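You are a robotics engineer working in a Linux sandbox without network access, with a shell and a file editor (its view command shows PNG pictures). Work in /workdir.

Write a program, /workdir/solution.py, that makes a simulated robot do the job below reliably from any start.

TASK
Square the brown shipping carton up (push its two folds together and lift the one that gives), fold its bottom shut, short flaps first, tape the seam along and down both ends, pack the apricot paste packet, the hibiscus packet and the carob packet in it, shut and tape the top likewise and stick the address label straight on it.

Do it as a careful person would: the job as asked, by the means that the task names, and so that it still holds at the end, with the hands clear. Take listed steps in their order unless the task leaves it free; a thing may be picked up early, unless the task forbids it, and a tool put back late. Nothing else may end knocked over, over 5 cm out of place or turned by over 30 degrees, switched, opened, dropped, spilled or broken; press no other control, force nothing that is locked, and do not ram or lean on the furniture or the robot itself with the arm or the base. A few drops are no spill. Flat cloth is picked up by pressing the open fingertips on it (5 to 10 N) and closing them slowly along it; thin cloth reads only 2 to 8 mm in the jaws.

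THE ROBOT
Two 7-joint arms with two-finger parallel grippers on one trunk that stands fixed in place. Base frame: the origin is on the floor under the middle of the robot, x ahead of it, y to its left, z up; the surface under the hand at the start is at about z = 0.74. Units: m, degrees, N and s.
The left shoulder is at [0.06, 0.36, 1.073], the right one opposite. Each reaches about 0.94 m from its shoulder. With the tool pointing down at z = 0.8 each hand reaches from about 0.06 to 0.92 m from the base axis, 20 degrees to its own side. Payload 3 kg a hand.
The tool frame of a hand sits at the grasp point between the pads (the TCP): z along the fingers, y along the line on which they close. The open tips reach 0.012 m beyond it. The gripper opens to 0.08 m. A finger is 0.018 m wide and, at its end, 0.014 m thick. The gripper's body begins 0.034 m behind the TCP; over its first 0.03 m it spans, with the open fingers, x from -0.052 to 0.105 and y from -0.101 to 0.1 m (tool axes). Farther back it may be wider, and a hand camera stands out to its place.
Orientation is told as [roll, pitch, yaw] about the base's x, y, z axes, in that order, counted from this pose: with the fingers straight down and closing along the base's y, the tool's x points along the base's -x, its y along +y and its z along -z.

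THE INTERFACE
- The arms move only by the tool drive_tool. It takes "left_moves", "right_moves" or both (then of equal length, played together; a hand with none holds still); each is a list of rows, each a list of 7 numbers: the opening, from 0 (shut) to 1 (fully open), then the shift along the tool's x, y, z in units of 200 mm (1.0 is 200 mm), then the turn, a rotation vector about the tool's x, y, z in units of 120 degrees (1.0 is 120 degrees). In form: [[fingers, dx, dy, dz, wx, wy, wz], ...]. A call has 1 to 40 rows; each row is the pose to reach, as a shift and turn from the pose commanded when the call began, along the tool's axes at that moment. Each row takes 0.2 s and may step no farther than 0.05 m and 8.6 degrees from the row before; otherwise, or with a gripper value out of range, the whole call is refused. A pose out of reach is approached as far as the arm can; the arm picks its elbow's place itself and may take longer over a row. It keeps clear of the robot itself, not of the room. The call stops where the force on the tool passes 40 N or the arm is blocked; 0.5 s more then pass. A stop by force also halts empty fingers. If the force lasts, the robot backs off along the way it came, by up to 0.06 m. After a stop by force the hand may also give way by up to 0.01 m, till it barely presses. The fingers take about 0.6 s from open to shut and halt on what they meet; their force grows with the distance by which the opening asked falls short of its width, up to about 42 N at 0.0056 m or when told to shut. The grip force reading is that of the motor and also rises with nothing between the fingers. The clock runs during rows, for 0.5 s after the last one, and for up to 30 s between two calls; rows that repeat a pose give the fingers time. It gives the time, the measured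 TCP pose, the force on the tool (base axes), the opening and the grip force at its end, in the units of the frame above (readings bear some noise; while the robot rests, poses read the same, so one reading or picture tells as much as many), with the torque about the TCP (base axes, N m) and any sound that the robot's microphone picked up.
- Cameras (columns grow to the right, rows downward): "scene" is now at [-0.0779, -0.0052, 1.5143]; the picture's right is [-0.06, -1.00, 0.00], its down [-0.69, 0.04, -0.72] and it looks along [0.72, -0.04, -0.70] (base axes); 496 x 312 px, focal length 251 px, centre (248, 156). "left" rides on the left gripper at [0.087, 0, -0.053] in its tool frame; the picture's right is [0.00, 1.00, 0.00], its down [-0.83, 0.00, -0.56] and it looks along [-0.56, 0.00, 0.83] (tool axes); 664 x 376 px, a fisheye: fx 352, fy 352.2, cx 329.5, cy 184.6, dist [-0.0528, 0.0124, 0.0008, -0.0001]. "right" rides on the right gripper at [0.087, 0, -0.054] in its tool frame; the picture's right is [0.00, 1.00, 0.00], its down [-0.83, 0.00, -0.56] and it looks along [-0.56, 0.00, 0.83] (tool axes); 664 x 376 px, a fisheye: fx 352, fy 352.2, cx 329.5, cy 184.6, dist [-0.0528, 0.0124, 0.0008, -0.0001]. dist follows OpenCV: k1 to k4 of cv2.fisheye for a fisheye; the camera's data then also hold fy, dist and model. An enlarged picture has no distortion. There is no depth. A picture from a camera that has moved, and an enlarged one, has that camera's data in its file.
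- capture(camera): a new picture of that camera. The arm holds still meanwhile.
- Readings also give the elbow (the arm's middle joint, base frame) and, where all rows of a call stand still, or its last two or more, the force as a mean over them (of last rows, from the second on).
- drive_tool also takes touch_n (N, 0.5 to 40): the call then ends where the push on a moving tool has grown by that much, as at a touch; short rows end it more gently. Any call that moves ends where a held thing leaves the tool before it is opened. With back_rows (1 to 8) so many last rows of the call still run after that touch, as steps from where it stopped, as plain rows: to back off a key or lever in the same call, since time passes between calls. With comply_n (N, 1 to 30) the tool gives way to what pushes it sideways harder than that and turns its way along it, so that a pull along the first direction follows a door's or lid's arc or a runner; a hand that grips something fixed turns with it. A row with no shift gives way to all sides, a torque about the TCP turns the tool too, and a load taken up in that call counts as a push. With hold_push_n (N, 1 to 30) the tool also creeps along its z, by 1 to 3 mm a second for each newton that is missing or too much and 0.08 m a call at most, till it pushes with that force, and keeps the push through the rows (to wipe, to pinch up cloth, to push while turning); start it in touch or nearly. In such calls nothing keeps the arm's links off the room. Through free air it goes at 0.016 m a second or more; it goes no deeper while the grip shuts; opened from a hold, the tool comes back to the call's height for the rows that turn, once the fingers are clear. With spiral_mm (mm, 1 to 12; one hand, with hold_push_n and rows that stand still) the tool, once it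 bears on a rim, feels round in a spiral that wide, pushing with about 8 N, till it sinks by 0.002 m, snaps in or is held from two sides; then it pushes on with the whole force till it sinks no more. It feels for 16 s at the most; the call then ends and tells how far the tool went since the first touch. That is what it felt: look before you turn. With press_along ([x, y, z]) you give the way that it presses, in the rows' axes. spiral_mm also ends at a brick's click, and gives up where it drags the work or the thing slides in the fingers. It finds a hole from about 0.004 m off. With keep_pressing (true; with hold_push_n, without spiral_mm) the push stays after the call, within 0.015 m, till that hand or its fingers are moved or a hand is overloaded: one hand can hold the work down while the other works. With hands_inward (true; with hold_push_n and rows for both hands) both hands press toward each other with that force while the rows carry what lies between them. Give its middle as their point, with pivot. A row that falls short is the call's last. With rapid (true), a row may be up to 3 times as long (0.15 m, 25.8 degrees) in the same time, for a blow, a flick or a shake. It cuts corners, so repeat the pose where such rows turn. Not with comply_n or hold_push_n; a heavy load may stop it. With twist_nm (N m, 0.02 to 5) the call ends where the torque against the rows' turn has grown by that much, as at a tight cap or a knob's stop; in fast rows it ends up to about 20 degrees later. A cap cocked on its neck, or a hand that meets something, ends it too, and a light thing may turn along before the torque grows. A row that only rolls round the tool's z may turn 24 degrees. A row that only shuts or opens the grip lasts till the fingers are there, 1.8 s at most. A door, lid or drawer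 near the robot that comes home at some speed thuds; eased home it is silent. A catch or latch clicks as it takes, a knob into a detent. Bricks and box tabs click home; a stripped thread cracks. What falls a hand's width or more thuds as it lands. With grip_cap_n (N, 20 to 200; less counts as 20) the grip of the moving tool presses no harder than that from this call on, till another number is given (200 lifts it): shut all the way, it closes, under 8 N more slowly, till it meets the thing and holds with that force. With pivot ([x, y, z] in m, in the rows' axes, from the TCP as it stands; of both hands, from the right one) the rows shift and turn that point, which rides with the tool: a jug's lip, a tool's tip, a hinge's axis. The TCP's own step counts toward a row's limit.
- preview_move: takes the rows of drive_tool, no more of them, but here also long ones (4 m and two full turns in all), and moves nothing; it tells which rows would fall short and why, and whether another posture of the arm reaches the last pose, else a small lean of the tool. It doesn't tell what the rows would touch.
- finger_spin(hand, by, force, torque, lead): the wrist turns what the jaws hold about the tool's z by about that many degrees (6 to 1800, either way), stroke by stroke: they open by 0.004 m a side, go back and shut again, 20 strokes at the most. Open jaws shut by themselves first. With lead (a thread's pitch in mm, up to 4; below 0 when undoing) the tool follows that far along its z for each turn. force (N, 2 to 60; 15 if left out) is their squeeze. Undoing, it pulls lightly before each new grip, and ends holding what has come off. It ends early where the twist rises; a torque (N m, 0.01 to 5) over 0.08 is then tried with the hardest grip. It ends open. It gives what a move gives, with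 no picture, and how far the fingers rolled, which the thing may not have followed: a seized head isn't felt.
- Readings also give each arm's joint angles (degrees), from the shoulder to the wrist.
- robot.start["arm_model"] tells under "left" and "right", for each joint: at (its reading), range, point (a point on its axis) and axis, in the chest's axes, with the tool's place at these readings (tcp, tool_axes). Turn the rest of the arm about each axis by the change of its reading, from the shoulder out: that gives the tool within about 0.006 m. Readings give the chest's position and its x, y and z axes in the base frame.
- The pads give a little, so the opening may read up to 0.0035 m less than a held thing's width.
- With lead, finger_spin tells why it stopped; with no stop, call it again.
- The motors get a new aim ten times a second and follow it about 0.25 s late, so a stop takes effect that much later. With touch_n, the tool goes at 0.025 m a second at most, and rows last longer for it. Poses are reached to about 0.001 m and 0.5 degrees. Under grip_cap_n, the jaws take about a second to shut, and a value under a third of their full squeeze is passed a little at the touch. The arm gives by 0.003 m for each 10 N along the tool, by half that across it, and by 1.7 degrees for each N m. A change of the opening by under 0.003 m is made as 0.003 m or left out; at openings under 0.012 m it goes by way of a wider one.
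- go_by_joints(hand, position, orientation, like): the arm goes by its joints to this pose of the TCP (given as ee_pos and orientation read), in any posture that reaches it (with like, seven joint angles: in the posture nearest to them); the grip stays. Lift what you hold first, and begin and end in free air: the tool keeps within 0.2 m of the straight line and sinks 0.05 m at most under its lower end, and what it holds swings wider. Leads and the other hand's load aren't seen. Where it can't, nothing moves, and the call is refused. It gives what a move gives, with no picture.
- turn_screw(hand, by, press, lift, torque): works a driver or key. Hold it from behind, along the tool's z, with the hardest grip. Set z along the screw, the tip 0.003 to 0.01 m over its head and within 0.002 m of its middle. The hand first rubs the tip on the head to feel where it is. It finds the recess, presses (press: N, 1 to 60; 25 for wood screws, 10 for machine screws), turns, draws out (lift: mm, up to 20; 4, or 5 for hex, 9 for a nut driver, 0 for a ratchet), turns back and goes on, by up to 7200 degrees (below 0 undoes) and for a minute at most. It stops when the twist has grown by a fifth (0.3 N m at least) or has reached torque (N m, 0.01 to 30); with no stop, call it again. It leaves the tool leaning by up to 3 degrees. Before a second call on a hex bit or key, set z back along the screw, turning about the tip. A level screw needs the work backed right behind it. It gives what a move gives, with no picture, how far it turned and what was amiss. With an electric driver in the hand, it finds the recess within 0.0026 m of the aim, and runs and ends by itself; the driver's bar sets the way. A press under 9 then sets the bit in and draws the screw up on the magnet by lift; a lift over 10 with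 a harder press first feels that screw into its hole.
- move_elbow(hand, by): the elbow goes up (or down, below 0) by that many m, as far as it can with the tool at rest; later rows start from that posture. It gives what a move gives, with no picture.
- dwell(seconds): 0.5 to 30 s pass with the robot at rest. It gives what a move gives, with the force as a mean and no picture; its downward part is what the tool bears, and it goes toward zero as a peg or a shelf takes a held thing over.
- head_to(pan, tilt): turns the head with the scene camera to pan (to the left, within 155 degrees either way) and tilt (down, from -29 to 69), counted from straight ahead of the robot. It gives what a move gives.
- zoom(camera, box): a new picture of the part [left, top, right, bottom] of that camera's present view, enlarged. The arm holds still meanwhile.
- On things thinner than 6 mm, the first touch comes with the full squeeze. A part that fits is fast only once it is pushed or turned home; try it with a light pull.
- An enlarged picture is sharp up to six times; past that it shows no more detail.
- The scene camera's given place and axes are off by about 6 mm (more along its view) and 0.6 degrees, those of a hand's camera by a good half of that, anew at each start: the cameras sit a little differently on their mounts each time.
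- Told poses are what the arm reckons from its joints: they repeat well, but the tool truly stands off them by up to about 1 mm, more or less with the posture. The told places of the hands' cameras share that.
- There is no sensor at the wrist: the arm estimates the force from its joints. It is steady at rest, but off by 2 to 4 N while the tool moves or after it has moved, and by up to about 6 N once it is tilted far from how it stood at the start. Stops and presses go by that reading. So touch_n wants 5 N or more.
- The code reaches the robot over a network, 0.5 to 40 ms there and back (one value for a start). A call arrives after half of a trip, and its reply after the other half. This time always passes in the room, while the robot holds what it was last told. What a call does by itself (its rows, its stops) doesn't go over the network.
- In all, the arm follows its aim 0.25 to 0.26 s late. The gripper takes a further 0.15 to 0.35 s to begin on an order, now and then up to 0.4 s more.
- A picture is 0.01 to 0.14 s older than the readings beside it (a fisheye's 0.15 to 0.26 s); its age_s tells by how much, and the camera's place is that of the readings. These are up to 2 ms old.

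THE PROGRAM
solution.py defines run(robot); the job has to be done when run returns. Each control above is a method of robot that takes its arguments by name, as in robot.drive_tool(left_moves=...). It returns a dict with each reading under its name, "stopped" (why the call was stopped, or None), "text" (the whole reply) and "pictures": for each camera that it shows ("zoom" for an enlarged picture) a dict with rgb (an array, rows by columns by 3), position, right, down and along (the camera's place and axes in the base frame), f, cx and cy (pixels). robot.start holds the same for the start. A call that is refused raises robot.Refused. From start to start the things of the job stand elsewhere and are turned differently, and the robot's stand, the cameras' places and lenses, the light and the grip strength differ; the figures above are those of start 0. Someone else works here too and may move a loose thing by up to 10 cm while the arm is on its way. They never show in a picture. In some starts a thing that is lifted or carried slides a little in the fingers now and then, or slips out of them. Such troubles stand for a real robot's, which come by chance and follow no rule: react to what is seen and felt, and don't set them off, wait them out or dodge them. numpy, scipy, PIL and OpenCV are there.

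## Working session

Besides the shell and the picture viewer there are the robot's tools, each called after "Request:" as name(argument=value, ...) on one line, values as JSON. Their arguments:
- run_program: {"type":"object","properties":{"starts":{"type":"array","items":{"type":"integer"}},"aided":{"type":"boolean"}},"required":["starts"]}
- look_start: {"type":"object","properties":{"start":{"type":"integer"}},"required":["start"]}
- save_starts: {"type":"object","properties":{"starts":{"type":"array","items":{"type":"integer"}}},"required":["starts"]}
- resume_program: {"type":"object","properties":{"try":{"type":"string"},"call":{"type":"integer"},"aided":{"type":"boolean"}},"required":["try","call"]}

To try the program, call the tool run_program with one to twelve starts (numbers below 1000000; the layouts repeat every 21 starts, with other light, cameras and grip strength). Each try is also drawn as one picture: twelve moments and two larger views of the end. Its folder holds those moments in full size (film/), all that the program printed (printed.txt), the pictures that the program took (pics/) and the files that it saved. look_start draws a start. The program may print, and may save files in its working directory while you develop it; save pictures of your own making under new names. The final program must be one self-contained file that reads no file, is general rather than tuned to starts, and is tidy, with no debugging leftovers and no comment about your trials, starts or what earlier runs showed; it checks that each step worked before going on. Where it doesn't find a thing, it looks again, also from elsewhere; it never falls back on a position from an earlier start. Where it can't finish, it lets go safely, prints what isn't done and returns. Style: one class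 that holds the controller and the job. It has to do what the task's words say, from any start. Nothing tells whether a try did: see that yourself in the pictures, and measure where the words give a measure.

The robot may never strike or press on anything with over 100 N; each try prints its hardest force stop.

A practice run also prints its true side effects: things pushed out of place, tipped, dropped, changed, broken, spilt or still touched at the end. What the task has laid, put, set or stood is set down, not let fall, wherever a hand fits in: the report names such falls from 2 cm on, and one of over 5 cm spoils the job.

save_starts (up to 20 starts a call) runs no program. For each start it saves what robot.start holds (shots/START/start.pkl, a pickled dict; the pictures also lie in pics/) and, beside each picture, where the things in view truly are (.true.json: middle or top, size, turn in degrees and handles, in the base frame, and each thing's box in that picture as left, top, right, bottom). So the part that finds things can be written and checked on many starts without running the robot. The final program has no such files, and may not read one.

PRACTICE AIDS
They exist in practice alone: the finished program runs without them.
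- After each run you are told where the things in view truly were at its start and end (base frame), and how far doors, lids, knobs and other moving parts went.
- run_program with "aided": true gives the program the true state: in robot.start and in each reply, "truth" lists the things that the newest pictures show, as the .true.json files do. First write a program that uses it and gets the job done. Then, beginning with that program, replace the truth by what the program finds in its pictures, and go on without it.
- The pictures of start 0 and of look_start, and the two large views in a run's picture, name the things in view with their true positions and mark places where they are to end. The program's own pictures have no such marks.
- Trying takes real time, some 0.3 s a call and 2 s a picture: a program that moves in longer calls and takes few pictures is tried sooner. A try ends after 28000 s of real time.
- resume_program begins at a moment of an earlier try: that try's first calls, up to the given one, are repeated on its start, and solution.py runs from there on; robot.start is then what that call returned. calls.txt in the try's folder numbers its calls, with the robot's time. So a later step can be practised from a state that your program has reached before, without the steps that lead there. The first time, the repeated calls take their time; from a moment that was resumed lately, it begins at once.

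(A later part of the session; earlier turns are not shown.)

```bash
cd /workdir && cat src/b_poses.py
```

```text
# Goals of the hands: dicts from a hand to (position, axes, opening).

LOW_RIM, HIGH_RIM = TABLE + WALL + BOARD, TABLE + WALL + FLAP
TIP, HEEL, TOE = vec(0, 0, 0.012), vec(-0.009, 0, 0.012), vec(0.009, 0, 0.012)

# The gun's frame: from the roll's middle along the handle to the head, to the left of that and up, as it lies.
ROLLER, GRIP, GUN_TILT = vec(0.104, -0.056, 0), vec(-0.074, -0.022, 0.007), 5
GUN = np.vstack([beads((-0.177, -0.022, 0), (-0.067, -0.022, 0), 4, 0.017), beads(ROLLER - 0.015 * Z, ROLLER + 0.015 * Z, 2, 0.015),
                 [(0.028 * cos(a), 0.028 * sin(a), 0, 0.033) for a in range(0, 360, 60)], (0.063, -0.041, 0, 0.028)])
GUN_AXES = axes(-Z * cos(GUN_TILT) - X * sin(GUN_TILT), -X)
GUN_IN_HAND = carried(GUN, -GRIP @ GUN_AXES, GUN_AXES.T)


def frame(x, y, yaw):
    return vec(x, y, 0), heading(yaw)


def pressing(hand, place, spin, lean):
    """Fingertips on the middle of the flat carton."""
    centre, u = frame(*place)
    return {hand: (*placing(centre + (TABLE + 0.004) * Z, leaning(turn(Z, spin) @ u, lean, -1), TOE if lean else TIP), 1.0)}


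def folding(place, camera, angle, push, press=0.0):
    """The left hand behind the fold that stays down and the right hand on the other, the short walls raised by angle."""
    middle, u = frame(*place)
    foot = middle + u * (run_in(angle) - HALF_FLAT) + TABLE * Z
    lean = np.interp(angle, (40, 68), (0, 23))
    p, R = placing(foot + push * u + (0.001 + 0.018 * sin(lean)) * Z, leaning(u, lean, -1), HEEL)
    body = p + R @ vec(-0.052, 0, -0.04) - foot
    p -= u * max(0, body @ u - body[2] * cos(angle) / max(sin(angle), 0.01) + BOARD - push)
    fold = foot + 2 * HALF_LONG * u + 2 * HALF_WIDE * (cos(angle) * u + sin(angle) * Z)
    fold += (0.0015 + 0.004 * max(0, cos(angle)) - press) * Z + (np.interp(angle, (60, 88), (0.018, -0.003)) - push) * u
    slanted = leaning(-u, np.interp(angle, (60, 90, 135), (8, 20, 35)), camera)
    return {"left": (p, R, 0.25), "right": (*placing(fold, slanted, HEEL if camera > 0 else TOE), 0.7)}


def between(start, end, f):
    return start + f * vec(*(end - start)[:2], wrap(end[2] - start[2]))


def tumbling(start, end, shape, tilt, f, gap, lift=0.0):
    """Both hands on the carton's sides, the part f through a quarter turn that brings its near side up.

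    The yaws of start and end point to the left hand. The shape gives half the width between the hands, how far the
    carton reaches behind and below the fingertips, how far above its middle these are and the hands' lean.
    The hands point ahead by tilt at first."""
    half, back, below, above, lean = shape
    centre, k = frame(*between(start, end, f))
    centre -= left_of(k) * above * f
    d = -Z * cos(tilt - 90 * f) - left_of(k) * sin(tilt - 90 * f)
    centre[2] = TABLE + back * sin(90 * f) + below * cos(90 * f) + lift
    return {hand: (*placing(centre - n * (half + gap), axes(n * sin(lean) + d * cos(lean), d * sin(lean) - n * cos(lean)), HEEL), 0.6)
            for hand, n in (("left", -k), ("right", k))}


TUBE_UP = (HALF_LONG + BOARD, HALF_TUBE, 0.09, 0.0165, 50)
BOX_OVER = (HALF_WIDE + BOARD, HALF_LONG + BOARD, 0.1, 0, 55)
BOX_UP = (HALF_WIDE + BOARD, 0.075, HALF_LONG + BOARD, 0, 50)


def tucking(place, rim, along, up, jaws=1.0):
    """The inner finger of each hand at a short flap, so far inside and above its hinge."""
    centre, k = frame(*place)
    goals = {}
    for hand, n in (("left", -k), ("right", k)):
        R = axes(n * sin(20) - Z * cos(20), left_of(k))
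        finger = TIP + Y * (0.007 + 0.04 * jaws) * np.sign(R[:, 1] @ n)
        goals[hand] = (*placing(centre + n * (along - HALF_LONG) + Z * (rim - BOARD + up), R, finger), jaws)
    return goals


def closing(place, rim, bend, radius=0.048):
    """The hands on the outsides of the long flaps, which are bent inwards by bend."""
    centre, t = frame(*place)
    return {hand: (*placing(centre + n * (radius * sin(bend) - BOARD * cos(bend) - HALF_WIDE)
                            + Z * (rim + radius * cos(bend) + BOARD * sin(bend)), leaning(n, 38, -1), TOE if bend > 52 else HEEL), 0.7)
            for hand, n in (("left", -left_of(t)), ("right", left_of(t)))}


def spreading(place, half, bend):
    """The hands on the insides of the flaps that stand half from the centre, which are bent outwards by bend."""
    centre, k = frame(*place)
    hinge = LOW_RIM - BOARD * (half > HALF_WIDE)
    return {hand: (*placing(centre + n * (half + 0.052 * sin(bend)) + Z * (hinge + 0.052 * cos(bend)), leaning(-n, 22, -1), TOE), 0.6)
            for hand, n in (("left", k), ("right", -k))}


def pinching(hand, place, rim, side, bend, camera):
    """The jaws round the flap on the side so many degrees from the seam's direction."""
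    centre, out = frame(*place[:2], place[2] + side)
    half, hinge = (HALF_WIDE, rim) if side % 180 else (HALF_LONG, rim - BOARD)
    up = Z * cos(bend) - out * sin(bend)
    return {hand: (centre + out * (half + BOARD / 2) + Z * hinge + up * (FLAP - 0.014), axes(-up, camera * left_of(out)), 0.0)}


def gun_grasps(place):
    """The jaws round the handle, close to the roll. In lifting they roll the gun towards its edge, so that it does not droop."""
    centre, a = frame(*place)
    R = turn(Z, place[2])
    return [[{"left": (centre + (TABLE + 0.029 + lift) * Z + R @ GRIP, turn(a, roll) @ R @ GUN_AXES, 0.0)} for lift, roll in zip((0, 0.09), rolls)]
            for rolls in ((0, -30), (0, 35), (10, 40), (20, 45))]


def taping(place, top, s, h, lean):
    """The gun with its roller s along the seam and h above the top, its handle leaning forwards."""
    centre, t = frame(*place)
    a, b = -Z * cos(lean) - t * sin(lean), -t * cos(lean) + Z * sin(lean)
    R = np.column_stack([a, b, np.cross(a, b)])
    return {"left": (centre + s * t + (top + h) * Z + R @ (GRIP - ROLLER), R @ GUN_AXES, 0.0)}


def steadying(place, top, s, spin, lean, camera, jaws=1.0):
    """The right hand's fingertips on the top, on both sides of the seam."""
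    centre, t = frame(*place)
    R = leaning(turn(Z, spin) @ t, lean, camera)
    return {"right": (*placing(centre + s * t + top * Z, R, TIP - camera * 0.009 * sin(min(90, 4 * lean)) * X), jaws)}


GUN_STARTS, GUN_ENDS = [(-0.145, -0.01, -25), (-0.075, 0.0125, -25)], [(0.1, 0.0125, 50), (0.15, -0.044, 45)]
AHEAD_OF_GUN = [(0.052, spin, lean, 1) for spin in (55, 45, 65) for lean in (45, 50)]
BEHIND_GUN = [(-0.055, spin, lean, -1) for spin in (0, 30) for lean in (0, 20, 40)]


def packet_grasps(place, height):
    centre, along = frame(*place)
    return [[{"left": (centre + (TABLE + TRAY + height - 0.006 + lift) * Z, turn(along, roll) @ leaning(way * along, 20), 0.0)} for lift in (0, 0.05)]
            for roll in (0, 6, -6) for way in (1, -1)]


def packing(place, along, roll, height):
    centre, k = frame(*place)
    across = -left_of(k)
    return {"left": (centre + along * k + 0.008 * across + (TABLE + height) * Z, turn(across, roll) @ leaning(across, 20), 0.0)}


SLOTS = {"apricot paste packet": (-0.056, -25, 0.06), "hibiscus packet": (-0.006, 0, 0.074), "carob packet": (0.058, 25, 0.068)}


def label_grasp(bend, d, lean):
    """The jaws round the label's free third, which begins at bend."""
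    return {"right": (*placing(bend, axes(d * sin(lean) - Z * cos(lean), left_of(d)), (0, 0, 0.033)), 0.0)}


def labelling(place, slope):
    """The label with its far edge on the top and the rest sloping up to the jaws."""
    centre, t = frame(*place)
    edge = centre + t * LABEL_LONG / 2 + (LOW_RIM + 0.0005) * Z
    return label_grasp(edge + (LABEL_LONG * 2 / 3 + 0.001 * (1 - slope / 45)) * (Z * sin(slope) - t * cos(slope)), t, 45 + slope / 3)


def moved(goals, by=0.0, back=0.0, jaws=None):
    """The same goals shifted, drawn back along the fingers or with another opening."""
    return {hand: (p + by - back * R[:, 2], R, opening if jaws is None else jaws) for hand, (p, R, opening) in goals.items()}
```

```bash
cd /workdir && cat src/e_steps.py
```

```text
    # ---------------------------------------------------------------- the carton

    def squeeze(self, k):
        """How hard the hands press towards each other; k points to the left one."""
        return (self.reading("left", "wrist_force") - self.reading("right", "wrist_force")) @ k / 2

    def drag(self, start, end):
        """Presses on the flat carton and draws it along the table, turning it where there is room for that."""
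        def route(via):
            stops = [start, vec(*via, start[2]), vec(*via, end[2]), end]
            return [start] + [between(a, b, f) for a, b in zip(stops, stops[1:]) for f in (0.2, 0.4, 0.6, 0.8, 1)]

        def cost(*via):
            return (sum(self.crowding(outline(place, (HALF_FLAT, HALF_TUBE)), 0.015) for place in route(via))
                    + (math.dist(start[:2], via) ** 2 + math.dist(via, end[:2]) ** 2) / 0.05 ** 2)

        places = route(descend(cost, (start + end)[:2] / 2, (0.03, 0.03), 40))
        ways = [[pressing(hand, place, spin, lean) for place in places] for hand in HANDS for spin in (0, 90, 180, 270) for lean in (0, 25)]
        way = min(ways, key=lambda way: self.trouble(*way))
        self.approach(moved(way[0], 0.025 * Z), *way)
        self.move(way[0], step=0.003)
        self.move(*way, step=0.006, swing=3)
        self.move(moved(way[-1], 0.04 * Z), step=0.01)

    def lay_out(self):
        """Moves the flat carton to where both hands have room at its folds."""
        place = self.see_flat(self.places["carton"])
        goal = self.best_place(self.squaring_cost, range(-120, -44, 15))
        for _ in range(4):
            if sum(self.squaring_cost(place)) < sum(self.squaring_cost(goal)) + 1.5 or (math.dist(place[:2], goal[:2]) < 0.006 and abs(wrap(place - goal)[2]) < 3):
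                return
            self.drag(place, goal)
            place = self.see_flat(goal, between(place, goal, 0.5), place)
        raise RuntimeError("the flat carton did not come along")

    def see_tube(self):
        """Measures the carton at any stage of being squared up and gives the angle of its short walls."""
        self.park()
        *place, angle = self.see_carton(tube_model, *((*self.places["carton"], angle) for angle in (85, 45, 5)))
        self.places["carton"] = vec(*place)
        return angle

    def squeeze_folds(self, fold, u):
        """Pushes the folds together until the one that gives can be lifted, and tells how far that took."""
        free, push = self.squeeze(-u), 0.008
        for _ in range(6):
            self.move(fold(0, push), step=0.004)
            missing = 30 - self.squeeze(-u) + free
            if missing < 2:
                return push
            push += min(0.006, 0.00045 * missing)
        raise RuntimeError("the hands did not meet the carton's folds")

    def square_up(self):
        """Raises the short walls and bends them well past upright, as they spring back."""
        start = self.see_tube()
        if start < 12:
            start = 0
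            self.lay_out()
        place = self.places["carton"]
        fold, u = functools.partial(folding, place, self.folder(place)[1]), heading(place[2])
        self.approach(moved(fold(start, -0.014), 0.04 * Z), fold(60, 0))
        self.lower(fold(start, -0.012))
        push = 0 if start else self.squeeze_folds(fold, u)
        arc = ((4, 1), (7, 0.94), (11, 0.7), (15, 0.47), (20, 0.3), (30, 0.18), *((angle, 0) for angle in (40, 50, 60, 68, 75, 80, 85, 90)))
        self.move(*(fold(angle, max(0.002, share * push), np.interp(angle, (50, 60, 75, 85), (0, 0.002, 0.002, 0.008)))
                    for angle, share in arc if angle > min(start, 84)), step=0.006)
        self.withdraw("left", 0.05 * Z - 0.03 * u, 0.2 * Z - 0.05 * u)
        self.park("left")
        self.move(*({"right": fold(angle, 0.002, 0.008 - (angle - 90) / 9000)["right"]} for angle in range(95, 141, 5)), step=0.008, exact=False)
        self.wait(6)
        self.move(*({"right": fold(angle, 0, -0.001)["right"]} for angle in range(130, 79, -10)), step=0.012)
        self.withdraw("right", 0.03 * Z + 0.02 * u)
        angle = self.see_tube()
        if abs(angle - 90) > 14:
            raise RuntimeError("the carton did not stay square")
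        middle, u = frame(*self.places["carton"])
        self.box = vec(*(middle + u * (run_in(angle) - HALF_WIDE * (1 - cos(angle))))[:2], yaw_of(-u))

    def tumble(self, start, shape):
        """Takes the carton between the hands, turns its near side up and sets it down on the bench."""
        clamp = functools.partial(tumbling, start, self.bench, shape, self.tumbler(start, self.bench, shape, (35, 42, 50))[1])
        self.approach(*(clamp(f, 0.015) for f in np.linspace(0, 1, 5)))
        free = self.squeeze(heading(start[2]))
        self.move(clamp(0, -0.005), step=0.004)
        if self.squeeze(heading(start[2])) - free < 4:
            raise RuntimeError("the hands did not meet the carton's sides")
        self.move(*(clamp(f, -0.005, 0.015) for f in np.linspace(0, 1, 16)), step=0.02)
        self.move(clamp(1, -0.005, 0.0005), step=0.004)
        self.move(clamp(1, 0.02), step=0.005)

    def stand_up(self):
        self.tumble(self.box, TUBE_UP)
        self.see_box(self.bench, 0, 0)

    def turn_over(self):
        self.tumble(self.box + 90 * Z, BOX_OVER)
        self.tumble(self.bench, BOX_UP)
        self.rim = LOW_RIM
        self.see_box(self.bench + 90 * Z, 0, 0)

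    def bring(self, goal, sides):
        """Slides the standing carton to a place by one of the flaps on the given sides, unless it is there."""
        self.see_box(self.box, *self.bends)
        for _ in range(3):
            start, (short, long) = self.box, self.bends
            if math.dist(start[:2], goal[:2]) < 0.015 and abs(wrap(goal[2] - start[2], 180)) < 5:
                self.box = vec(*start[:2], goal[2] + wrap(start[2] - goal[2], 180))
                return
            ways = [[pinching(hand, between(start, end, f), self.rim, side, long if side % 180 else short, camera) for f in np.linspace(0, 1, 9)]
                    for end in (goal, goal + 180 * Z) if abs(wrap(end[2] - start[2])) < 120
                    for hand in HANDS for side in sides for camera in (1, -1)]
            way = min(ways, key=lambda way: self.trouble(*way[::2]))
            self.approach(moved(way[0], back=0.045, jaws=0.6), *way[::2])
            self.move(moved(way[0], jaws=0.6), step=0.015)
            self.move(way[0], rest=5, grip_cap_n=200)
            self.move(*way, step=0.015, swing=5)
            self.move(moved(way[-1], jaws=0.5), rest=3)
            self.move(moved(way[-1], back=0.06, jaws=0.5))
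            self.see_box(goal, short, long)
        raise RuntimeError("the carton did not come along")

    def spread_flaps(self, place, half):
        push = functools.partial(spreading, place, half)
        self.approach(moved(push(-16), 0.05 * Z), push(90))
        self.move(*(push(bend) for bend in (-16, *range(0, 91, 15))), step=0.008)
        self.wait(4)
        self.move(*(push(bend) for bend in (75, 60, 45, 30, 15)), step=0.015)
        self.move(moved(push(15), 0.08 * Z))

    def open_long_flaps(self):
        self.bring(self.bench + 90 * Z, (0, 180))
        self.spread_flaps(self.box - 90 * Z, HALF_WIDE)
        self.see_box(self.box, self.bends[0], -45)
        if self.bends[1] > -25:
            raise RuntimeError("the long flaps did not stay open")

    def open_short_flaps(self):
        self.bring(self.bench, (0, 180))
        self.spread_flaps(self.box, HALF_LONG)
        self.see_box(self.box, -45, self.bends[1])
        if self.bends[0] > -25:
            raise RuntimeError("the short flaps did not stay open")

    def fold_short_flaps(self):
        self.bring(self.bench, (90, 270))
        push = functools.partial(tucking, self.box, self.rim)
        self.approach(push(-0.075, 0.022, 0.2), push(0.038, 0))
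        self.move(push(-0.05, 0.024, 0.2), push(-0.03, 0.038, 0.6), push(-0.008, 0.045), push(0.02, 0.04), push(0.033, 0.025),
                  push(0.038, 0.005), push(0.038, -0.01), push(0.034, -0.022), push(0.026, -0.027), step=0.006)
        self.wait(10)
        self.move(push(0.035, 0.04), step=0.012)
        self.move(push(-0.02, 0.1))
        self.see_box(self.box, 80, self.bends[1])
        if self.bends[0] < 45:
            raise RuntimeError("the short flaps did not stay down")

    def fold_long_flaps(self):
        self.bring(self.dock, (90, 270))
        push = functools.partial(closing, self.box, self.rim)
        self.approach(push(-70, 0.08), push(90))
        self.move(*(push(bend) for bend in range(-45, 91, 15)), step=0.007)
        self.wait(10)
        self.move(*(push(bend) for bend in (75, 60, 45, 30)), step=0.012)
        self.see_box(self.box, 90, 50)
        if self.bends[1] < 35:
            raise RuntimeError("the long flaps did not stay down")

    # ---------------------------------------------------------------- things in the hand

    def take(self, name, grasps, jaws, widths, force):
        """Closes the left hand on a thing and lifts it a little."""
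        goal, lifted = self.reach_for(name, grasps, jaws)
        self.move(moved(goal, back=0.035, jaws=jaws), step=0.02)
        self.move(moved(goal, jaws=jaws), step=0.01)
        self.move(goal, rest=5, grip_cap_n=force)
        if not widths[0] < self.reading("left", "opening") < widths[1]:
            raise RuntimeError(f"the jaws missed the {name}")
        self.load = name
        self.homes.setdefault(name, (goal, lifted))
        self.move(lifted, step=0.008, swing=5)

    def check_load(self):
        if self.reading("left", "opening") < 0.015:
            raise RuntimeError(f"the {self.load} has slipped out")

    def put_back(self):
        """Sets what the left hand holds down where it was first taken from."""
        goal, lifted = self.homes[self.load]
        self.approach(lifted, goal, height=1.2)
        self.move(moved(goal, 0.003 * Z), step=0.008, swing=5)
        self.load = None
        self.move(moved(goal, 0.003 * Z, jaws=0.8), rest=3)
        self.move(moved(goal, 0.003 * Z, 0.08, 0.8))

    def pack(self, name):
        if name not in self.places:
            return
        self.see_box(self.box, *self.bends)
        goal = packing(self.box, *SLOTS[name])
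        self.take(name, lambda place: packet_grasps(place, PACKETS[name][3]), 0.85, (0.024, 0.058), 20)
        self.approach(moved(goal, 0.18 * Z), goal, height=0.98)
        self.check_load()
        del self.places[name]
        self.move(moved(goal, 0.08 * Z))
        self.move(goal, step=0.008)
        self.load = None
        self.move(moved(goal, jaws=0.76), rest=4)
        self.move(moved(goal, 0.05 * Z, jaws=0.76), step=0.015)
        self.move(moved(goal, 0.2 * Z, jaws=0.76))

    # ---------------------------------------------------------------- the tape

    def steady(self, top, options, guns, spring=0):
        """Holds the carton down with the right hand. On flaps that stand up the hand twists by spring as they go down,
        so that the fingertips ride on them without turning the carton."""
        s, spin, lean, camera = self.steadier(self.box, top, options, guns)[1]
        way = [moved(steadying(self.box, top, s, spin - spring * min(1, h / 0.03) ** 2, lean, camera, 1 - spring / 60 * max(0, 1 - (h / 0.03) ** 2)), h * Z)
               for h in (0.06, 0.03, 0.024, 0.016, 0.008, 0)]
        self.approach(moved(way[0], 0.02 * Z - 0.1 * heading(self.box[2] + 90)), way[-1], height=top + 0.14)
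        self.move(way[0])
        free = self.reading("right", "wrist_force")[2]
        self.move(*way, step=0.005, swing=2)
        for depth in (0.005, 0.008, 0.011, 0.014, 0.017, 0.02):
            self.move(moved(way[-1], -depth * Z), step=0.006)
            if self.reading("right", "wrist_force")[2] - free > 14:
                return
        raise RuntimeError("the right hand did not meet the carton's top")

    def let_go(self):
        self.withdraw("right", 0.03 * Z, step=0.01)
        self.withdraw("right", 0.05 * Z - 0.16 * heading(self.box[2] + 90))

    def tape(self):
        """Tapes the seam that is on top, unless the flaps are held down already."""
        top = self.rim + (BOARD if self.rim == HIGH_RIM else 0.0005)
        self.see_box(self.box, *self.bends)
        if not self.taped:
            self.take("tape gun", gun_grasps, 0.7, (0.015, 0.028), 200)
            self.rise("left", height=1.2)
            ready = moved(taping(self.box, top, -0.16, 0.08, -10), 0.22 * heading(self.box[2] + 90))
            self.swing_to("left", *ready["left"][:2], [taping(self.box, top, *point) for point in GUN_STARTS + GUN_ENDS])
            self.steady(top, AHEAD_OF_GUN, GUN_STARTS, 11)
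            self.box = self.see_carton(lambda *place: box_model(self.rim)(*place, 90, 90), self.box)
            self.check_load()
            self.run_tape(self.box, top)
            self.taped = True
            self.park("right")
            self.put_back()
            self.see_box(self.box, 90, 90)
        self.taped = False
        if self.bends[1] < 75:
            raise RuntimeError("the tape does not hold the flaps down")

    def run_tape(self, place, top):
        """Rolls the gun up the near end, along the seam and down the far end, and tips it there to cut the tape."""
        radius, leg, t = 0.0125, 0.038, heading(place[2])
        n, end, off, width = left_of(t), HALF_LONG + BOARD + radius, np.zeros(3), self.reading("left", "opening")

        def gun(*point):
            return moved(taping(place, top, *point), off)

        def roll(*points):
            self.move(*(gun(*point) for point in points), step=0.003)

        def astray(*point):
            """How far the roller really stands from a point."""
            (p, R), (p0, R0, _) = self.pose("left"), taping(place, top, *point)["left"]
            return p - p0 + (R - R0) @ GUN_AXES.T @ (ROLLER - GRIP)

        def pried():
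            return self.reading("left", "opening") > width + 0.00025

        def press_wall(point, way):
            roll(point)
            free = self.reading("left", "torque") @ n
            for _ in range(14):
                missing = 5.8 - (self.reading("left", "torque") @ n - free) * (way @ t) / 0.143
                if missing < 0.4 or pried():
                    return
                off[:] += way * min(0.003, 0.001 * missing)
                roll(point)
            raise RuntimeError("the roller did not find the carton's end")

        def press_top(point, free):
            for _ in range(8):
                roll(point)
                missing = 7.5 - (self.reading("left", "wrist_force")[2] - free)
                off[2] -= 0.0004 * missing * (abs(missing) > 2)
                if missing < 2 or pried():
                    return
            raise RuntimeError("the roller did not find the carton's top")

        self.move(gun(-0.16, 0.08, -10), gun(-0.15, 0, -25), gun(-0.14, -leg, -25), step=0.02)
        self.sounds = ""
        off[:] = -0.005 * t
        press_wall((-end, -leg, -25), t)
        roll((-end, -0.004, -25))
        off[:] = t * (astray(-end, 0, -25) @ t)
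        roll((-end - 0.001, 0.004, -25), (-end + 0.005, radius + 0.003, -25), (-0.1, radius + 0.004, -25))
        free = self.reading("left", "wrist_force")[2]
        press_top((-0.1, radius, -25), free)
        roll((-0.075, radius, -25))
        if "rip" not in self.sounds:
            raise RuntimeError("the tape did not catch")
        self.let_go()
        for s, lean in ((-0.045, -10), (-0.015, 5), (0.015, 20), (0.045, 35), (0.075, 50), (0.098, 50)):
            press_top((s, radius, lean), free)
        self.steady(top, BEHIND_GUN, GUN_ENDS)
        off[2] = astray(0, radius, 50)[2]
        roll((0.104, radius, 50), (end - 0.005, radius + 0.002, 50), (end + 0.009, 0.004, 50), (end + 0.009, -0.012, 50))
        off[:] += 0.009 * t
        press_wall((end, -0.012, 50), -t)
        roll((end, -leg - 0.006, 50))
        off[:] += 0.004 * t
        roll((end, -leg - 0.006, 50))
        self.move(gun(end, -leg - 0.006, 36), swing=2)
        self.move(gun(end + 0.035, -leg, 36), step=0.004)
        self.move(gun(end + 0.035, 0.05, 36), step=0.01)
        self.let_go()
        self.move(gun(end, 0.13, 20))
        if "snap" not in self.sounds:
            raise RuntimeError("the tape was not cut")

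    # ---------------------------------------------------------------- the label

    def stick_label(self):
        centre, t = frame(*self.box)
        place = vec(*(centre - 0.004 * t - 0.028 * left_of(t))[:2], self.box[2])

        def grasps(found):
            middle, d = frame(*found)
            return [[label_grasp(middle - d * LABEL_LONG / 6 + (TABLE + FEEDER) * Z, d, 55)]]

        (goal,) = self.reach_for("label", grasps, 0.8)
        d = heading(self.places["label"][2])
        self.move(moved(goal, -0.04 * d, jaws=0.8), step=0.02)
        self.move(moved(goal, jaws=0.8), step=0.008)
        self.move(goal, rest=5, grip_cap_n=200)
        self.move(*(moved(goal, f * d + h * Z) for f, h in ((0.002, 0.015), (0.012, 0.04), (0.03, 0.075), (0.02, 0.13))), step=0.005)
        self.move(moved(labelling(place, 45), 0.05 * Z), moved(labelling(place, 45), 0.008 * Z), step=0.015)
        self.move(*(labelling(place, slope) for slope in range(45, -1, -9)), moved(labelling(place, 0), -0.002 * Z), step=0.003)
        self.move(moved(labelling(place, 0), 0.001 * Z, jaws=0.16), rest=3)
        self.move(self.here("right", back=0.025), step=0.003)
        self.move(self.here("right", by=0.06 * Z), step=0.01)
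        ways = [[steadying(place, LOW_RIM + 0.0005, s, 0, lean, -1, 0.45) for s in (0.045, 0.02, 0, -0.025, -0.047)] for lean in (0, 20, 40)]
        way = min(ways, key=lambda way: self.trouble(*way))
        self.approach(moved(way[0], 0.05 * Z), *way, height=0.95)
        for k, dab in enumerate(way):
            self.move(moved(dab, (0.04 if k > 2 else 0.012) * Z), step=0.015)
            self.move(moved(dab, -0.003 * Z), moved(dab, 0.012 * Z), step=0.006)
        self.park()

    # ---------------------------------------------------------------- the job

    def find_carton(self):
        self.find_table([(picture, self.tint[camera], self.blind(camera), None) for camera, picture in self.robot.start["pictures"].items()])
        self.choose_parks()
        self.survey("carton")

    def find_things(self):
        """Finds the rest, the tray being under the packets, and chooses the places for the work."""
        self.survey("label", "tape gun", *PACKETS)
        a, b = max(itertools.combinations([self.places[name] for name in PACKETS], 2), key=lambda ends: math.dist(ends[0][:2], ends[1][:2]))
        self.places["tray"] = vec(*(a + b)[:2] / 2, yaw_of(b - a))
        self.bench = self.best_place(self.bench_cost, (90, 105, 75, 120))
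        self.dock = self.best_place(self.dock_cost, (25, 10, 40))

    def back_off(self):
        """Puts down what is held, opens the hands and takes them out of the way."""
        self.wait(2)
        self.move(self.here("right", by=0.02 * Z), step=0.01, exact=False)
        if self.load and self.reading("left", "opening") > 0.015:
            self.put_back()
        self.load = None
        for hand in HANDS:
            if self.aim[hand][0][2] < 1.05:
                self.move(self.here(hand, jaws=max(0.6, self.aim[hand][2])), rest=3)
                self.move(self.here(hand, back=0.03), step=0.01, exact=False)
        self.park()

    def steps(self):
        return [("find the carton", self.find_carton), ("measure the carton", self.measure_flat),
                ("find the other things", self.find_things), ("square the carton up", self.square_up),
                ("stand it on its top", self.stand_up), ("fold the bottom's short flaps", self.fold_short_flaps),
                ("fold the bottom's long flaps", self.fold_long_flaps), ("tape the bottom", self.tape), ("turn the carton over", self.turn_over),
                ("open the long flaps", self.open_long_flaps), ("open the short flaps", self.open_short_flaps),
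                *((f"pack the {name}", functools.partial(self.pack, name)) for name in PACKETS),
                ("fold the top's short flaps", self.fold_short_flaps), ("fold the top's long flaps", self.fold_long_flaps),
                ("tape the top", self.tape), ("stick the label on", self.stick_label)]

    def attempt(self, what, step):
        """Tries a step a few times, backing off after each failure, and tells whether it worked."""
        for _ in range(4):
            try:
                step()
                return True
            except (RuntimeError, self.robot.Refused) as reason:
                print(f"Could not {what}: {reason}")
            for _ in range(2):
                with contextlib.suppress(RuntimeError, self.robot.Refused):
                    self.back_off()
                    break
        return False

    def work(self):
        steps = self.steps()
        while steps and self.attempt(*steps[0]):
            del steps[0]
        print("Not done: " + "; ".join(what for what, _ in steps) if steps else "The carton is packed, taped and labelled.")
```

```bash
cd /workdir && cat src/c_arms.py src/d_look.py
```

```text
class Job:
    """Makes up, packs, tapes and labels the carton. A step that did not work raises RuntimeError."""

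    def __init__(self, robot):
        self.robot = robot
        self.state = robot.start
        self.aim = {hand: (*self.pose(hand), min(1.0, self.state[hand + "_opening"] / 0.08)) for hand in HANDS}
        self.tint = {camera: table_tint(picture) for camera, picture in robot.start.get("pictures", {}).items()}
        self.sounds, self.places, self.parks, self.homes = "", {}, {}, {}
        self.table = self.head = self.bench = self.dock = self.box = self.bends = self.load = None
        self.skew, self.rim, self.taped = (np.eye(3), np.zeros(3)), HIGH_RIM, False

    # ---------------------------------------------------------------- moving the arms

    def pose(self, hand):
        R = Rotation.from_euler("xyz", self.state[hand + "_orientation"], degrees=True).as_matrix()
        return vec(*self.state[hand + "_ee_pos"]), R @ TOOL_DOWN

    def reading(self, hand, name):
        return np.array(self.state[f"{hand}_{name}"])

    def wait(self, seconds):
        self.state = self.robot.dwell(seconds=seconds)

    def rows(self, hand, path):
        p0, R0, _ = self.aim[hand]
        return [[float(jaws), *(R0.T @ (p - p0) / 0.2).tolist(),
                 *(Rotation.from_matrix(R0.T @ R).as_rotvec() / math.radians(120)).tolist()] for p, R, jaws in path]

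    def move(self, *goals, step=0.04, swing=7.5, rest=0, exact=True, **options):
        """Drives the hands through the goals in straight lines, by so many m and degrees a row.

        Unless the move is exact, a goal out of reach is approached as far as the arm can."""
        path = [{hand: self.aim[hand] for hand in goals[0]}]
        for goal in goals:
            legs = {hand: (p, R, goal[hand][0] - p, Rotation.from_matrix(R.T @ goal[hand][1]).as_rotvec())
                    for hand, (p, R, _) in path[-1].items()}
            count = max(math.ceil(max(1, np.linalg.norm(shift) / step, math.degrees(np.linalg.norm(w)) / swing))
                        for _, _, shift, w in legs.values())
            path += [{hand: (p + shift * f, R @ Rotation.from_rotvec(w * f).as_matrix(), goal[hand][2])
                      for hand, (p, R, shift, w) in legs.items()} for f in np.arange(1, count + 1) / count]
        path += path[-1:] * rest
        for first in range(1, len(path), 40):
            part, failed = path[first:first + 40], None
            self.state = self.robot.drive_tool(
                **{hand + "_moves": self.rows(hand, [row[hand] for row in part]) for hand in part[0]}, **options)
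            self.sounds += " ".join(line for line in self.state["text"].splitlines() if "heard" in line)
            self.aim.update(part[-1])
            for hand, (p, _, jaws) in part[-1].items():
                short = math.dist(self.pose(hand)[0], p) > 0.012 + 0.0008 * math.hypot(*self.reading(hand, "wrist_force"))
                if short or self.state["stopped"] or f"{hand} hand out of reach" in self.state["text"]:
                    self.aim[hand] = (*self.pose(hand), jaws)
                failed = failed or self.state["stopped"] or (short and exact and f"the {hand} hand fell short of its goal")
            if failed:
                raise RuntimeError(failed)

    def lower(self, goal):
        """Goes the last bit to a goal slowly, and back if a hand comes down on something."""
        before, free = self.here(*goal), {hand: self.reading(hand, "wrist_force") for hand in goal}
        self.move(goal, step=0.008)
        if max((self.reading(hand, "wrist_force") - free[hand])[2] for hand in goal) > 10:
            self.move(before, step=0.01)
            raise RuntimeError("a hand came down on something")

    def here(self, *hands, **change):
        return moved({hand: self.aim[hand] for hand in hands}, **change)

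    def withdraw(self, hand, *shifts, step=0.04):
        self.move(*(self.here(hand, by=shift) for shift in shifts), step=step, exact=False)

    def course(self, hand, way):
        """How awkward a way is for an arm at best, and its postures at the goals, None at those out of reach.

        From its first posture on the arm moves its joints as little as it can; where one of them runs out, it swings round."""
        (middle, ahead), cost, tracks, last = frame(*self.table), np.zeros(1), [], None
        for p, R, _ in (goal[hand] for goal in way):
            q, tilt, *joints = postures(hand, p, R)
            if not len(q):
                cost = np.maximum(cost, 30 + 100 * abs(np.linalg.norm(p - 0.207 * R[:, 2] - SHOULDER[hand]) - 0.5))
                tracks.append(None)
                continue
            strain = strains(q, tilt)
            for joint, room in zip(joints, (0.15, 0.09, 0.09)):
                strain += (np.clip(abs((joint - middle) @ left_of(ahead)) + room - TABLE_WIDTH / 2, 0, None) / 0.015) ** 2
            if last:
                nearest = ((q * q).sum(1) - 2 * last[2] @ q.T).argmin(1)
                usual = 30 + 250 * math.dist(p, last[0]) + 75 * np.linalg.norm(cv2.Rodrigues(R.T @ last[1])[0])
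                q, strain = q[nearest], strain[nearest] + (np.clip(abs(q[nearest] - last[2]).max(1) - usual, 0, None) / 8) ** 2
            cost, last = np.maximum(cost, 30 * np.tanh(strain / 30)), (p, R, q)
            tracks.append(q)
        best = (cost + 0.01 * strain).argmin() if last else 0
        return cost[best], [None if q is None else q[best] for q in tracks]

    def hover(self, hand, p, R, height):
        """The place at travelling height over p, drawn in towards the shoulder as far as the reach demands."""
        inward = unit(flat(SHOULDER[hand] - p))
        places = [flat(p) + Z * max(height, p[2]) + inward * back for back in np.arange(0, 0.3, 0.02)]
        return places[np.argmin([self.course(hand, [{hand: (place, R, 0)}])[0] + 0.25 * k for k, place in enumerate(places)])]

    def rise(self, *hands, height=1.07):
        if min(self.aim[hand][0][2] for hand in hands) < height - 0.01:
            self.move({hand: (self.hover(hand, p, R, height), R, jaws) for hand, (p, R, jaws) in self.here(*hands).items()})

    def swing_to(self, hand, p, R, way=()):
        """Takes a hand through free air to a pose, in the easiest posture for it and for the way that follows."""
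        def via(f):
            place, turned = forward(hand, start + (goal - start) * f) if f < 1 else (p, R)
            return vec(*place[:2], max(place[2], low)), turned, jaws

        start, goal = self.reading(hand, "joint angles"), self.course(hand, [{hand: (p, R, 0)}, *way])[1][0]
        if goal is None:
            raise RuntimeError(f"the {hand} hand cannot reach {np.round(p, 2)}")
        parts, low, jaws = 1 + int(abs(goal - start)[:6].max() / 50), min(p[2], self.aim[hand][0][2]), self.aim[hand][2]
        for k in range(1, parts + 1):
            place, turned, _ = via(k / parts)
            angles = Rotation.from_matrix(turned @ TOOL_DOWN).as_euler("xyz", degrees=True)
            try:
                self.state = self.robot.go_by_joints(hand=hand, position=place.tolist(), orientation=angles.tolist(),
                                                     like=(start + (goal - start) * k / parts).tolist())
                self.aim[hand] = (*self.pose(hand), jaws)
            except self.robot.Refused:
                self.move(*({hand: via((k - rest) / parts)} for rest in (0.8, 0.6, 0.4, 0.2, 0)), exact=False)
            if self.state["stopped"]:
                raise RuntimeError(self.state["stopped"])

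    def approach(self, *way, height=1.07):
        """Brings the hands over the first goal of a way, in postures that suit all of it, and down to that goal."""
        self.rise(*way[0], height=height)
        for hand, (p, R, _) in way[0].items():
            self.swing_to(hand, self.hover(hand, p, R, height), R, way)
        self.move(way[0])

    def park(self, *hands):
        """Lifts the hands and takes them out of the head camera's view of the carton."""
        hands = [hand for hand in hands or HANDS if np.linalg.norm(self.aim[hand][0] - self.parks[hand][0]) > 0.01]
        if hands:
            self.rise(*hands)
        for hand in hands:
            self.swing_to(hand, *self.parks[hand][:2])

    # ---------------------------------------------------------------- planning

    def crowding(self, balls, margin, without=""):
        """How far spheres come inside a margin round the walls, the table, its back part and the things on it."""
        blocks = [(*self.table, 0, side * (TABLE_WIDTH / 2 + 0.5), 0, 2, 0.5, 2) for side in (-1, 1)]
        blocks += [(*self.table, WORK_DEPTH + 0.3 + back, 0, 0, 0.3, 1, height) for back, height in ((0, 0.1), (0.05, 0.3))]
        blocks += [(*self.table, 0.5, 0, -0.1 - margin, 0.5, 1, 0.1)]
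        blocks += [(*place, *part) for name, place in self.places.items() if name != without for part in BULK.get(name, ())]
        blocks = np.array(blocks)
        room = clearances(balls, blocks)
        return ((np.maximum(0, margin - room) / 0.01) ** 2 + np.maximum(0, 0.005 - room) / 0.001 * (blocks[:, 5] == 0)).sum()

    def sweep(self, hand, way, without="", gun=False):
        """How awkward and how tight a way is for an arm, and the spheres that the arm takes up on it."""
        strain, track = self.course(hand, way)
        balls = [carried(PALM, *goal[hand][:2]) if q is None else spheres(hand, q, goal[hand][2]) for goal, q in zip(way, track)]
        balls = np.vstack(balls + [carried(GUN_IN_HAND, *goal[hand][:2]) for goal in way if gun])
        return strain + self.crowding(balls, 0.015, without), balls

    def trouble(self, *way, without=""):
        return sum(self.sweep(hand, [goal for goal in way if hand in goal], without)[0] for hand in way[0])

    def folder(self, place):
        """The better side for the right hand's camera in squaring: the cost and the side."""
        return min((self.trouble(folding(place, camera, 0, -0.01), folding(place, camera, 60, 0),
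                                 {"right": folding(place, camera, 135, 0)["right"]}), camera) for camera in (1, -1))

    def tumbler(self, start, end, shape, tilts=(35, 50)):
        """The best tilt of the hands for a quarter turn: the cost and the tilt."""
        return min((self.trouble(*(tumbling(start, end, shape, tilt, f, 0.015) for f in (0, 0.25, 0.5, 0.75, 1))), tilt) for tilt in tilts)

    def steadier(self, place, top, options, guns):
        """The easiest way of holding the carton down that leaves room for the gun: the cost for both arms and the way."""
        cost, left = self.sweep("left", [taping(place, top, *gun) for gun in guns], gun=True)
        arms = [self.sweep("right", [steadying(place, top, *option)]) for option in options]
        return min((cost + strain + (max(0, 0.005 - gap(left, right)) / 0.01) ** 2, option) for (strain, right), option in zip(arms, options))

    def footing(self, place, half, margin=0.02):
        """How badly a carton of these half sizes fits on the table at a place; a corner may stand out a little."""
        edge, (front, ahead) = outline(place, half), frame(*self.table)
        return self.crowding(edge, margin) + (max(0, 0.02 - ((edge[:, :3] - front) @ ahead).min()) / 0.035) ** 4

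    def squaring_cost(self, place):
        middle, u = frame(*place)
        way = place - self.places["carton"]
        yield math.hypot(*way[:2]) / 0.1 + abs(wrap(way[2])) / 90
        yield self.footing(place, (HALF_FLAT, HALF_TUBE - 0.03), 0.012) + self.footing(place, (HALF_FLAT - 0.06, HALF_TUBE), 0.012)
        yield self.folder(place)[0]
        yield self.tumbler(vec(*(middle + 0.01 * u)[:2], place[2] + 180), self.bench, TUBE_UP)[0] / 2

    def bench_cost(self, place):
        """The carton's place for the work in which the hands face each other; its yaw points to the left hand."""
        yield max(self.footing(place + side * Z, (HALF_LONG + BOARD, HALF_WIDE + BOARD)) for side in (0, 90))
        yield self.trouble(tucking(place, LOW_RIM, -0.075, 0.022, 0.2), tucking(place, HIGH_RIM, 0.038, 0.02)) / 2
        yield self.trouble(spreading(place, HALF_LONG, 90), spreading(place, HALF_WIDE, -16)) / 2
        yield self.tumbler(place, place, BOX_UP)[0] / 2
        yield self.tumbler(place, place, TUBE_UP)[0] / 2

    def dock_cost(self, place):
        """The carton's place for taping and labelling; its yaw is the way of the gun."""
        yield self.footing(place, (HALF_LONG + BOARD, HALF_WIDE + BOARD))
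        yield self.steadier(place, LOW_RIM, BEHIND_GUN[:3], GUN_ENDS)[0]
        yield self.steadier(place, HIGH_RIM, AHEAD_OF_GUN[:4], GUN_STARTS)[0]
        yield self.steadier(place, LOW_RIM, AHEAD_OF_GUN[:4], GUN_STARTS)[0]
        yield self.trouble(closing(place, LOW_RIM, -70, 0.08), closing(place, HIGH_RIM, 90)) / 2 + self.trouble(labelling(place, 0)) / 2
        yield self.tumbler(place + 90 * Z, self.bench, BOX_OVER)[0] / 2

    def best_place(self, costs, yaws):
        """The place round the carton with the least sum of costs; hopeless ones are dropped early."""
        def total(*place):
            for cost in itertools.accumulate(costs(vec(*place))):
                if cost > 2 * min(tried.values(), default=math.inf) + 5:
                    return cost + 10
            tried[place] = cost
            return cost

        front, ahead = frame(*self.table)
        middle = front + left_of(ahead) * ((frame(*self.places["carton"])[0] - front) @ left_of(ahead))
        tried = {}
        for depth, side, yaw in itertools.product((0.15, 0.12, 0.19, 0.22, 0.25), (0, 0.03, -0.03, 0.07, -0.07, 0.11), yaws):
            total(*(middle + depth * ahead + side * left_of(ahead))[:2], yaw)
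        for seed in sorted(tried, key=tried.get)[:1 if min(tried.values()) < 4 else 4]:
            descend(total, vec(*seed), (0.02, 0.02, 7), 40)
        return vec(*min(tried, key=tried.get))

    # ---------------------------------------------------------------- looking

    def blind(self, camera):
        """Spheres round the parts of the robot that a camera may have in view, and round the gun while it is held."""
        parts = [carried(fingers(self.aim[hand][2]), *self.pose(hand)) + (0, 0, 0, 0.004) if hand == camera else
                 spheres(hand, self.reading(hand, "joint angles"), self.aim[hand][2]) + (0, 0, 0, 0.015) for hand in HANDS]
        if self.load == "tape gun":
            parts.append(carried(GUN_IN_HAND, *self.pose("left")) + (0, 0, 0, 0.012))
        return np.vstack(parts)

    def shoot(self, camera, corners=None):
        """A new picture with what is needed to chart it; that of the head is enlarged round the given corners."""
        if camera in HANDS:
            self.wait(0.5)
            picture = self.robot.capture(camera=camera)["pictures"][camera]
        else:
            pixels = np.clip(project(self.head, corners), 0, self.head["rgb"].shape[1::-1])
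            picture = self.robot.zoom(camera=camera, box=[int(v) for v in (*pixels.min(0), *pixels.max(0))])["pictures"]["zoom"]
            picture = {**picture, **{key: self.skew[0] @ picture[key] for key in ("position", "right", "down", "along")}}
            picture["position"] += self.skew[1]
        return picture, self.tint[camera], self.blind(camera), self.table

    def on_table(self, x, y):
        front, ahead = frame(*self.table)
        return 0 < (vec(x, y, 0) - front) @ ahead < WORK_DEPTH and abs((vec(x, y, 0) - front) @ left_of(ahead)) < TABLE_WIDTH / 2

    def find_table(self, shots):
        views = [chart(*shot, vec(0.8, 0, TABLE), 1.2, 0.01) for shot in shots]
        rows, columns = np.nonzero(sum(view["table"] for view in views) > 0.5)
        if len(rows) < 1000:
            raise RuntimeError("the table is not in view")
        middle = views[0]["corner"] + 0.01 * vec(np.median(columns), np.median(rows), 0)
        fits = [fit(views, table_model, (*(middle - 0.35 * heading(yaw))[:2], yaw), (0.08, 0.08, 10)) for yaw in range(-60, 61, 30)]
        self.table = max(fits, key=lambda place: agreement(views, table_model(*place)))

    def choose_parks(self):
        """Finds each hand a place that is clear of the walls and of the head's view of the table's middle."""
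        front, ahead = frame(*self.table)
        eye, middle = vec(*self.robot.start["pictures"]["scene"]["position"]), front + 0.2 * ahead + 0.05 * left_of(ahead) + 0.85 * Z
        view = np.array([(*(eye + (middle - eye) * f), 0.27 * f) for f in np.linspace(0.2, 1, 12)])
        for hand in HANDS:
            goals = [{hand: (SHOULDER[hand] + 0.42 * heading(bearing) + 0.05 * Z, leaning(ahead, 0, -1), 1.0)} for bearing in range(-60, 61, 5)]
            sweeps = [self.sweep(hand, [goal]) for goal in goals]
            costs = [cost + max(0, -gap(balls[4:], view)) / 0.01 + np.linalg.norm(goal[hand][0] - middle) for (cost, balls), goal in zip(sweeps, goals)]
            self.parks[hand] = goals[np.argmin(costs)][hand]
        self.robot.head_to(pan=yaw_of(middle - eye), tilt=42)
        self.head = self.robot.capture(camera="scene")["pictures"]["scene"]

    def spot(self, name, shot, centre, span, pitch):
        """How like a thing the best match in one picture is, and its place. A good match where it was seen last counts first."""
        model, colour, size, height = THINGS[name]
        views = [chart(*shot, flat(centre) + (TABLE + height) * Z, span, pitch)]
        fits = [fit(views, model, self.places[name])] if name in self.places else []
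        if not fits or likeness(views, model(*fits[0])) < 0.45:
            fits += search(views, model, colour, size, self.on_table)
        return max(((likeness(views, model(*place)), place) for place in fits if abs(place - centre)[:2].max() < span - 0.04),
                   key=lambda match: match[0], default=(-1, None))

    def survey(self, *names):
        """Looks for things from the parking places and, while one is missing, from along the table's edge."""
        front, ahead = frame(*self.table)
        self.park()
        shots = [self.shoot(hand) for hand in HANDS] + [self.shoot("scene", block(*self.table, (0.25, 0, 0.05), (0.25, 0.62, 0.05)))]
        viewpoints = [("left", 0.33), ("right", -0.3), ("left", 0.05), ("right", -0.05)]
        while True:
            for name in list(names):
                sightings = [self.spot(name, shot, front + 0.23 * ahead, 0.65, 0.003) for shot in shots]
                best, place = max(sightings, key=lambda sighting: sighting[0])
                if best > LIKE:
                    near = [other for like, other in sightings if like > 0.7 * best and math.dist(other[:2], place[:2]) < 0.03]
                    self.places[name] = vec(*np.mean(near, 0)[:2], place[2])
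                    names = [other for other in names if other != name]
            if not names:
                return
            if not viewpoints:
                raise RuntimeError("not found: " + ", ".join(names))
            hand, side = viewpoints.pop(0)
            R = leaning(ahead, 0, -1)
            self.swing_to(hand, self.hover(hand, front + 0.08 * ahead + side * left_of(ahead), R, 1.1), R)
            shots = [self.shoot(hand)]
            self.park(hand)

    def see_carton(self, model, *guesses):
        """The carton's place and shape in the head's picture, near one of the guesses or wherever it has got to."""
        x, y, yaw, *shape = guesses[0]
        shot = self.shoot("scene", block(x, y, 0, (0, 0, 0.12), (0.24, 0.28, 0.12)))
        views = [chart(*shot, vec(x, y, TABLE + 0.08), 0.36, 0.0016, blur=1.5)]
        fits = [fit(views, model, guess) for guess in guesses]
        if max(likeness(views, model(*values)) for values in fits) < 0.5:
            fits += search(views, model, "brown", 0.2, self.on_table, yaw + vec(-24, -12, 0, 12, 24), shape)
        values = max(fits, key=lambda values: agreement(views, model(*values)))
        if likeness(views, model(*values)) < 0.3:
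            raise RuntimeError("the carton does not have the shape that it should")
        return values

    def see_flat(self, *guesses):
        self.park()
        self.places["carton"] = self.see_carton(flat_model, *guesses)
        return self.places["carton"]

    def see_box(self, place, short, long):
        """Measures the standing carton; the arguments tell where it is expected and how its flaps are bent."""
        self.park()
        values = self.see_carton(box_model(self.rim), (*place, short, long))
        self.box, self.bends = values[:3], values[3:]

    def measure_flat(self):
        """Measures the flat carton from two opposite sides, so that a hand camera's errors cancel, and sets the head right by it."""
        self.skew = np.eye(3), np.zeros(3)
        before = self.see_flat(self.places["carton"])
        centre = frame(*before)[0]
        hand = min(HANDS, key=lambda hand: np.linalg.norm(centre - SHOULDER[hand]))
        out = unit(flat(centre - SHOULDER[hand]))
        fits, slots = [], 0
        for d in (left_of(out), -left_of(out)):
            self.approach({hand: (centre - 0.08 * out - 0.11 * d + 1.02 * Z, leaning(d, 0, -1), 1.0)}, height=1.02)
            views = [chart(*self.shoot(hand), centre + (TABLE + 0.01) * Z, 0.3, 0.0012, blur=2)]
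            fits.append(fit(views, flat_model, before))
            slots += agreement(views, slots_model(*fits[-1])) - agreement(views, slots_model(*fits[-1] + 180 * Z))
        after = self.see_flat(before)
        if math.dist(before[:2], after[:2]) > 0.012 or math.dist(fits[0][:2], fits[1][:2]) > 0.025:
            raise RuntimeError("the carton has moved")
        seen, true = self.see_carton(flat_model, (*after, 0)), np.mean(fits, 0)
        spin = turn(Z, true[2] - seen[2])
        self.skew = spin, flat(true) - spin @ flat(seen) - Z * seen[3] / 1000
        self.places["carton"] = true + 180 * (slots < 0) * Z

    def reach_for(self, name, grasps, jaws):
        """Brings a hand close to a thing, looking at it from there until it is where it was thought; gives the easiest grasp."""
        for _ in range(4):
            place = self.places[name]
            choice = np.argmin([self.trouble(*way, without=name) for way in grasps(place)])
            way = grasps(place)[choice]
            (hand,) = way[0]
            near = moved(way[0], 0.04 * Z, 0.04, jaws)
            self.approach(near, *way)
            like, found = self.spot(name, self.shoot(hand), place, 0.22, 0.0012)
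            if like > LIKE:
                found[2] = place[2] + wrap(found[2] - place[2], 180 if name in PACKETS else 360)
                self.places[name] = found
                if math.dist(found[:2], place[:2]) < 0.02 and abs(found[2] - place[2]) < 12:
                    return grasps(found)[choice]
            else:
                self.survey(name)
        raise RuntimeError(f"the {name} was not where it had been seen")
```

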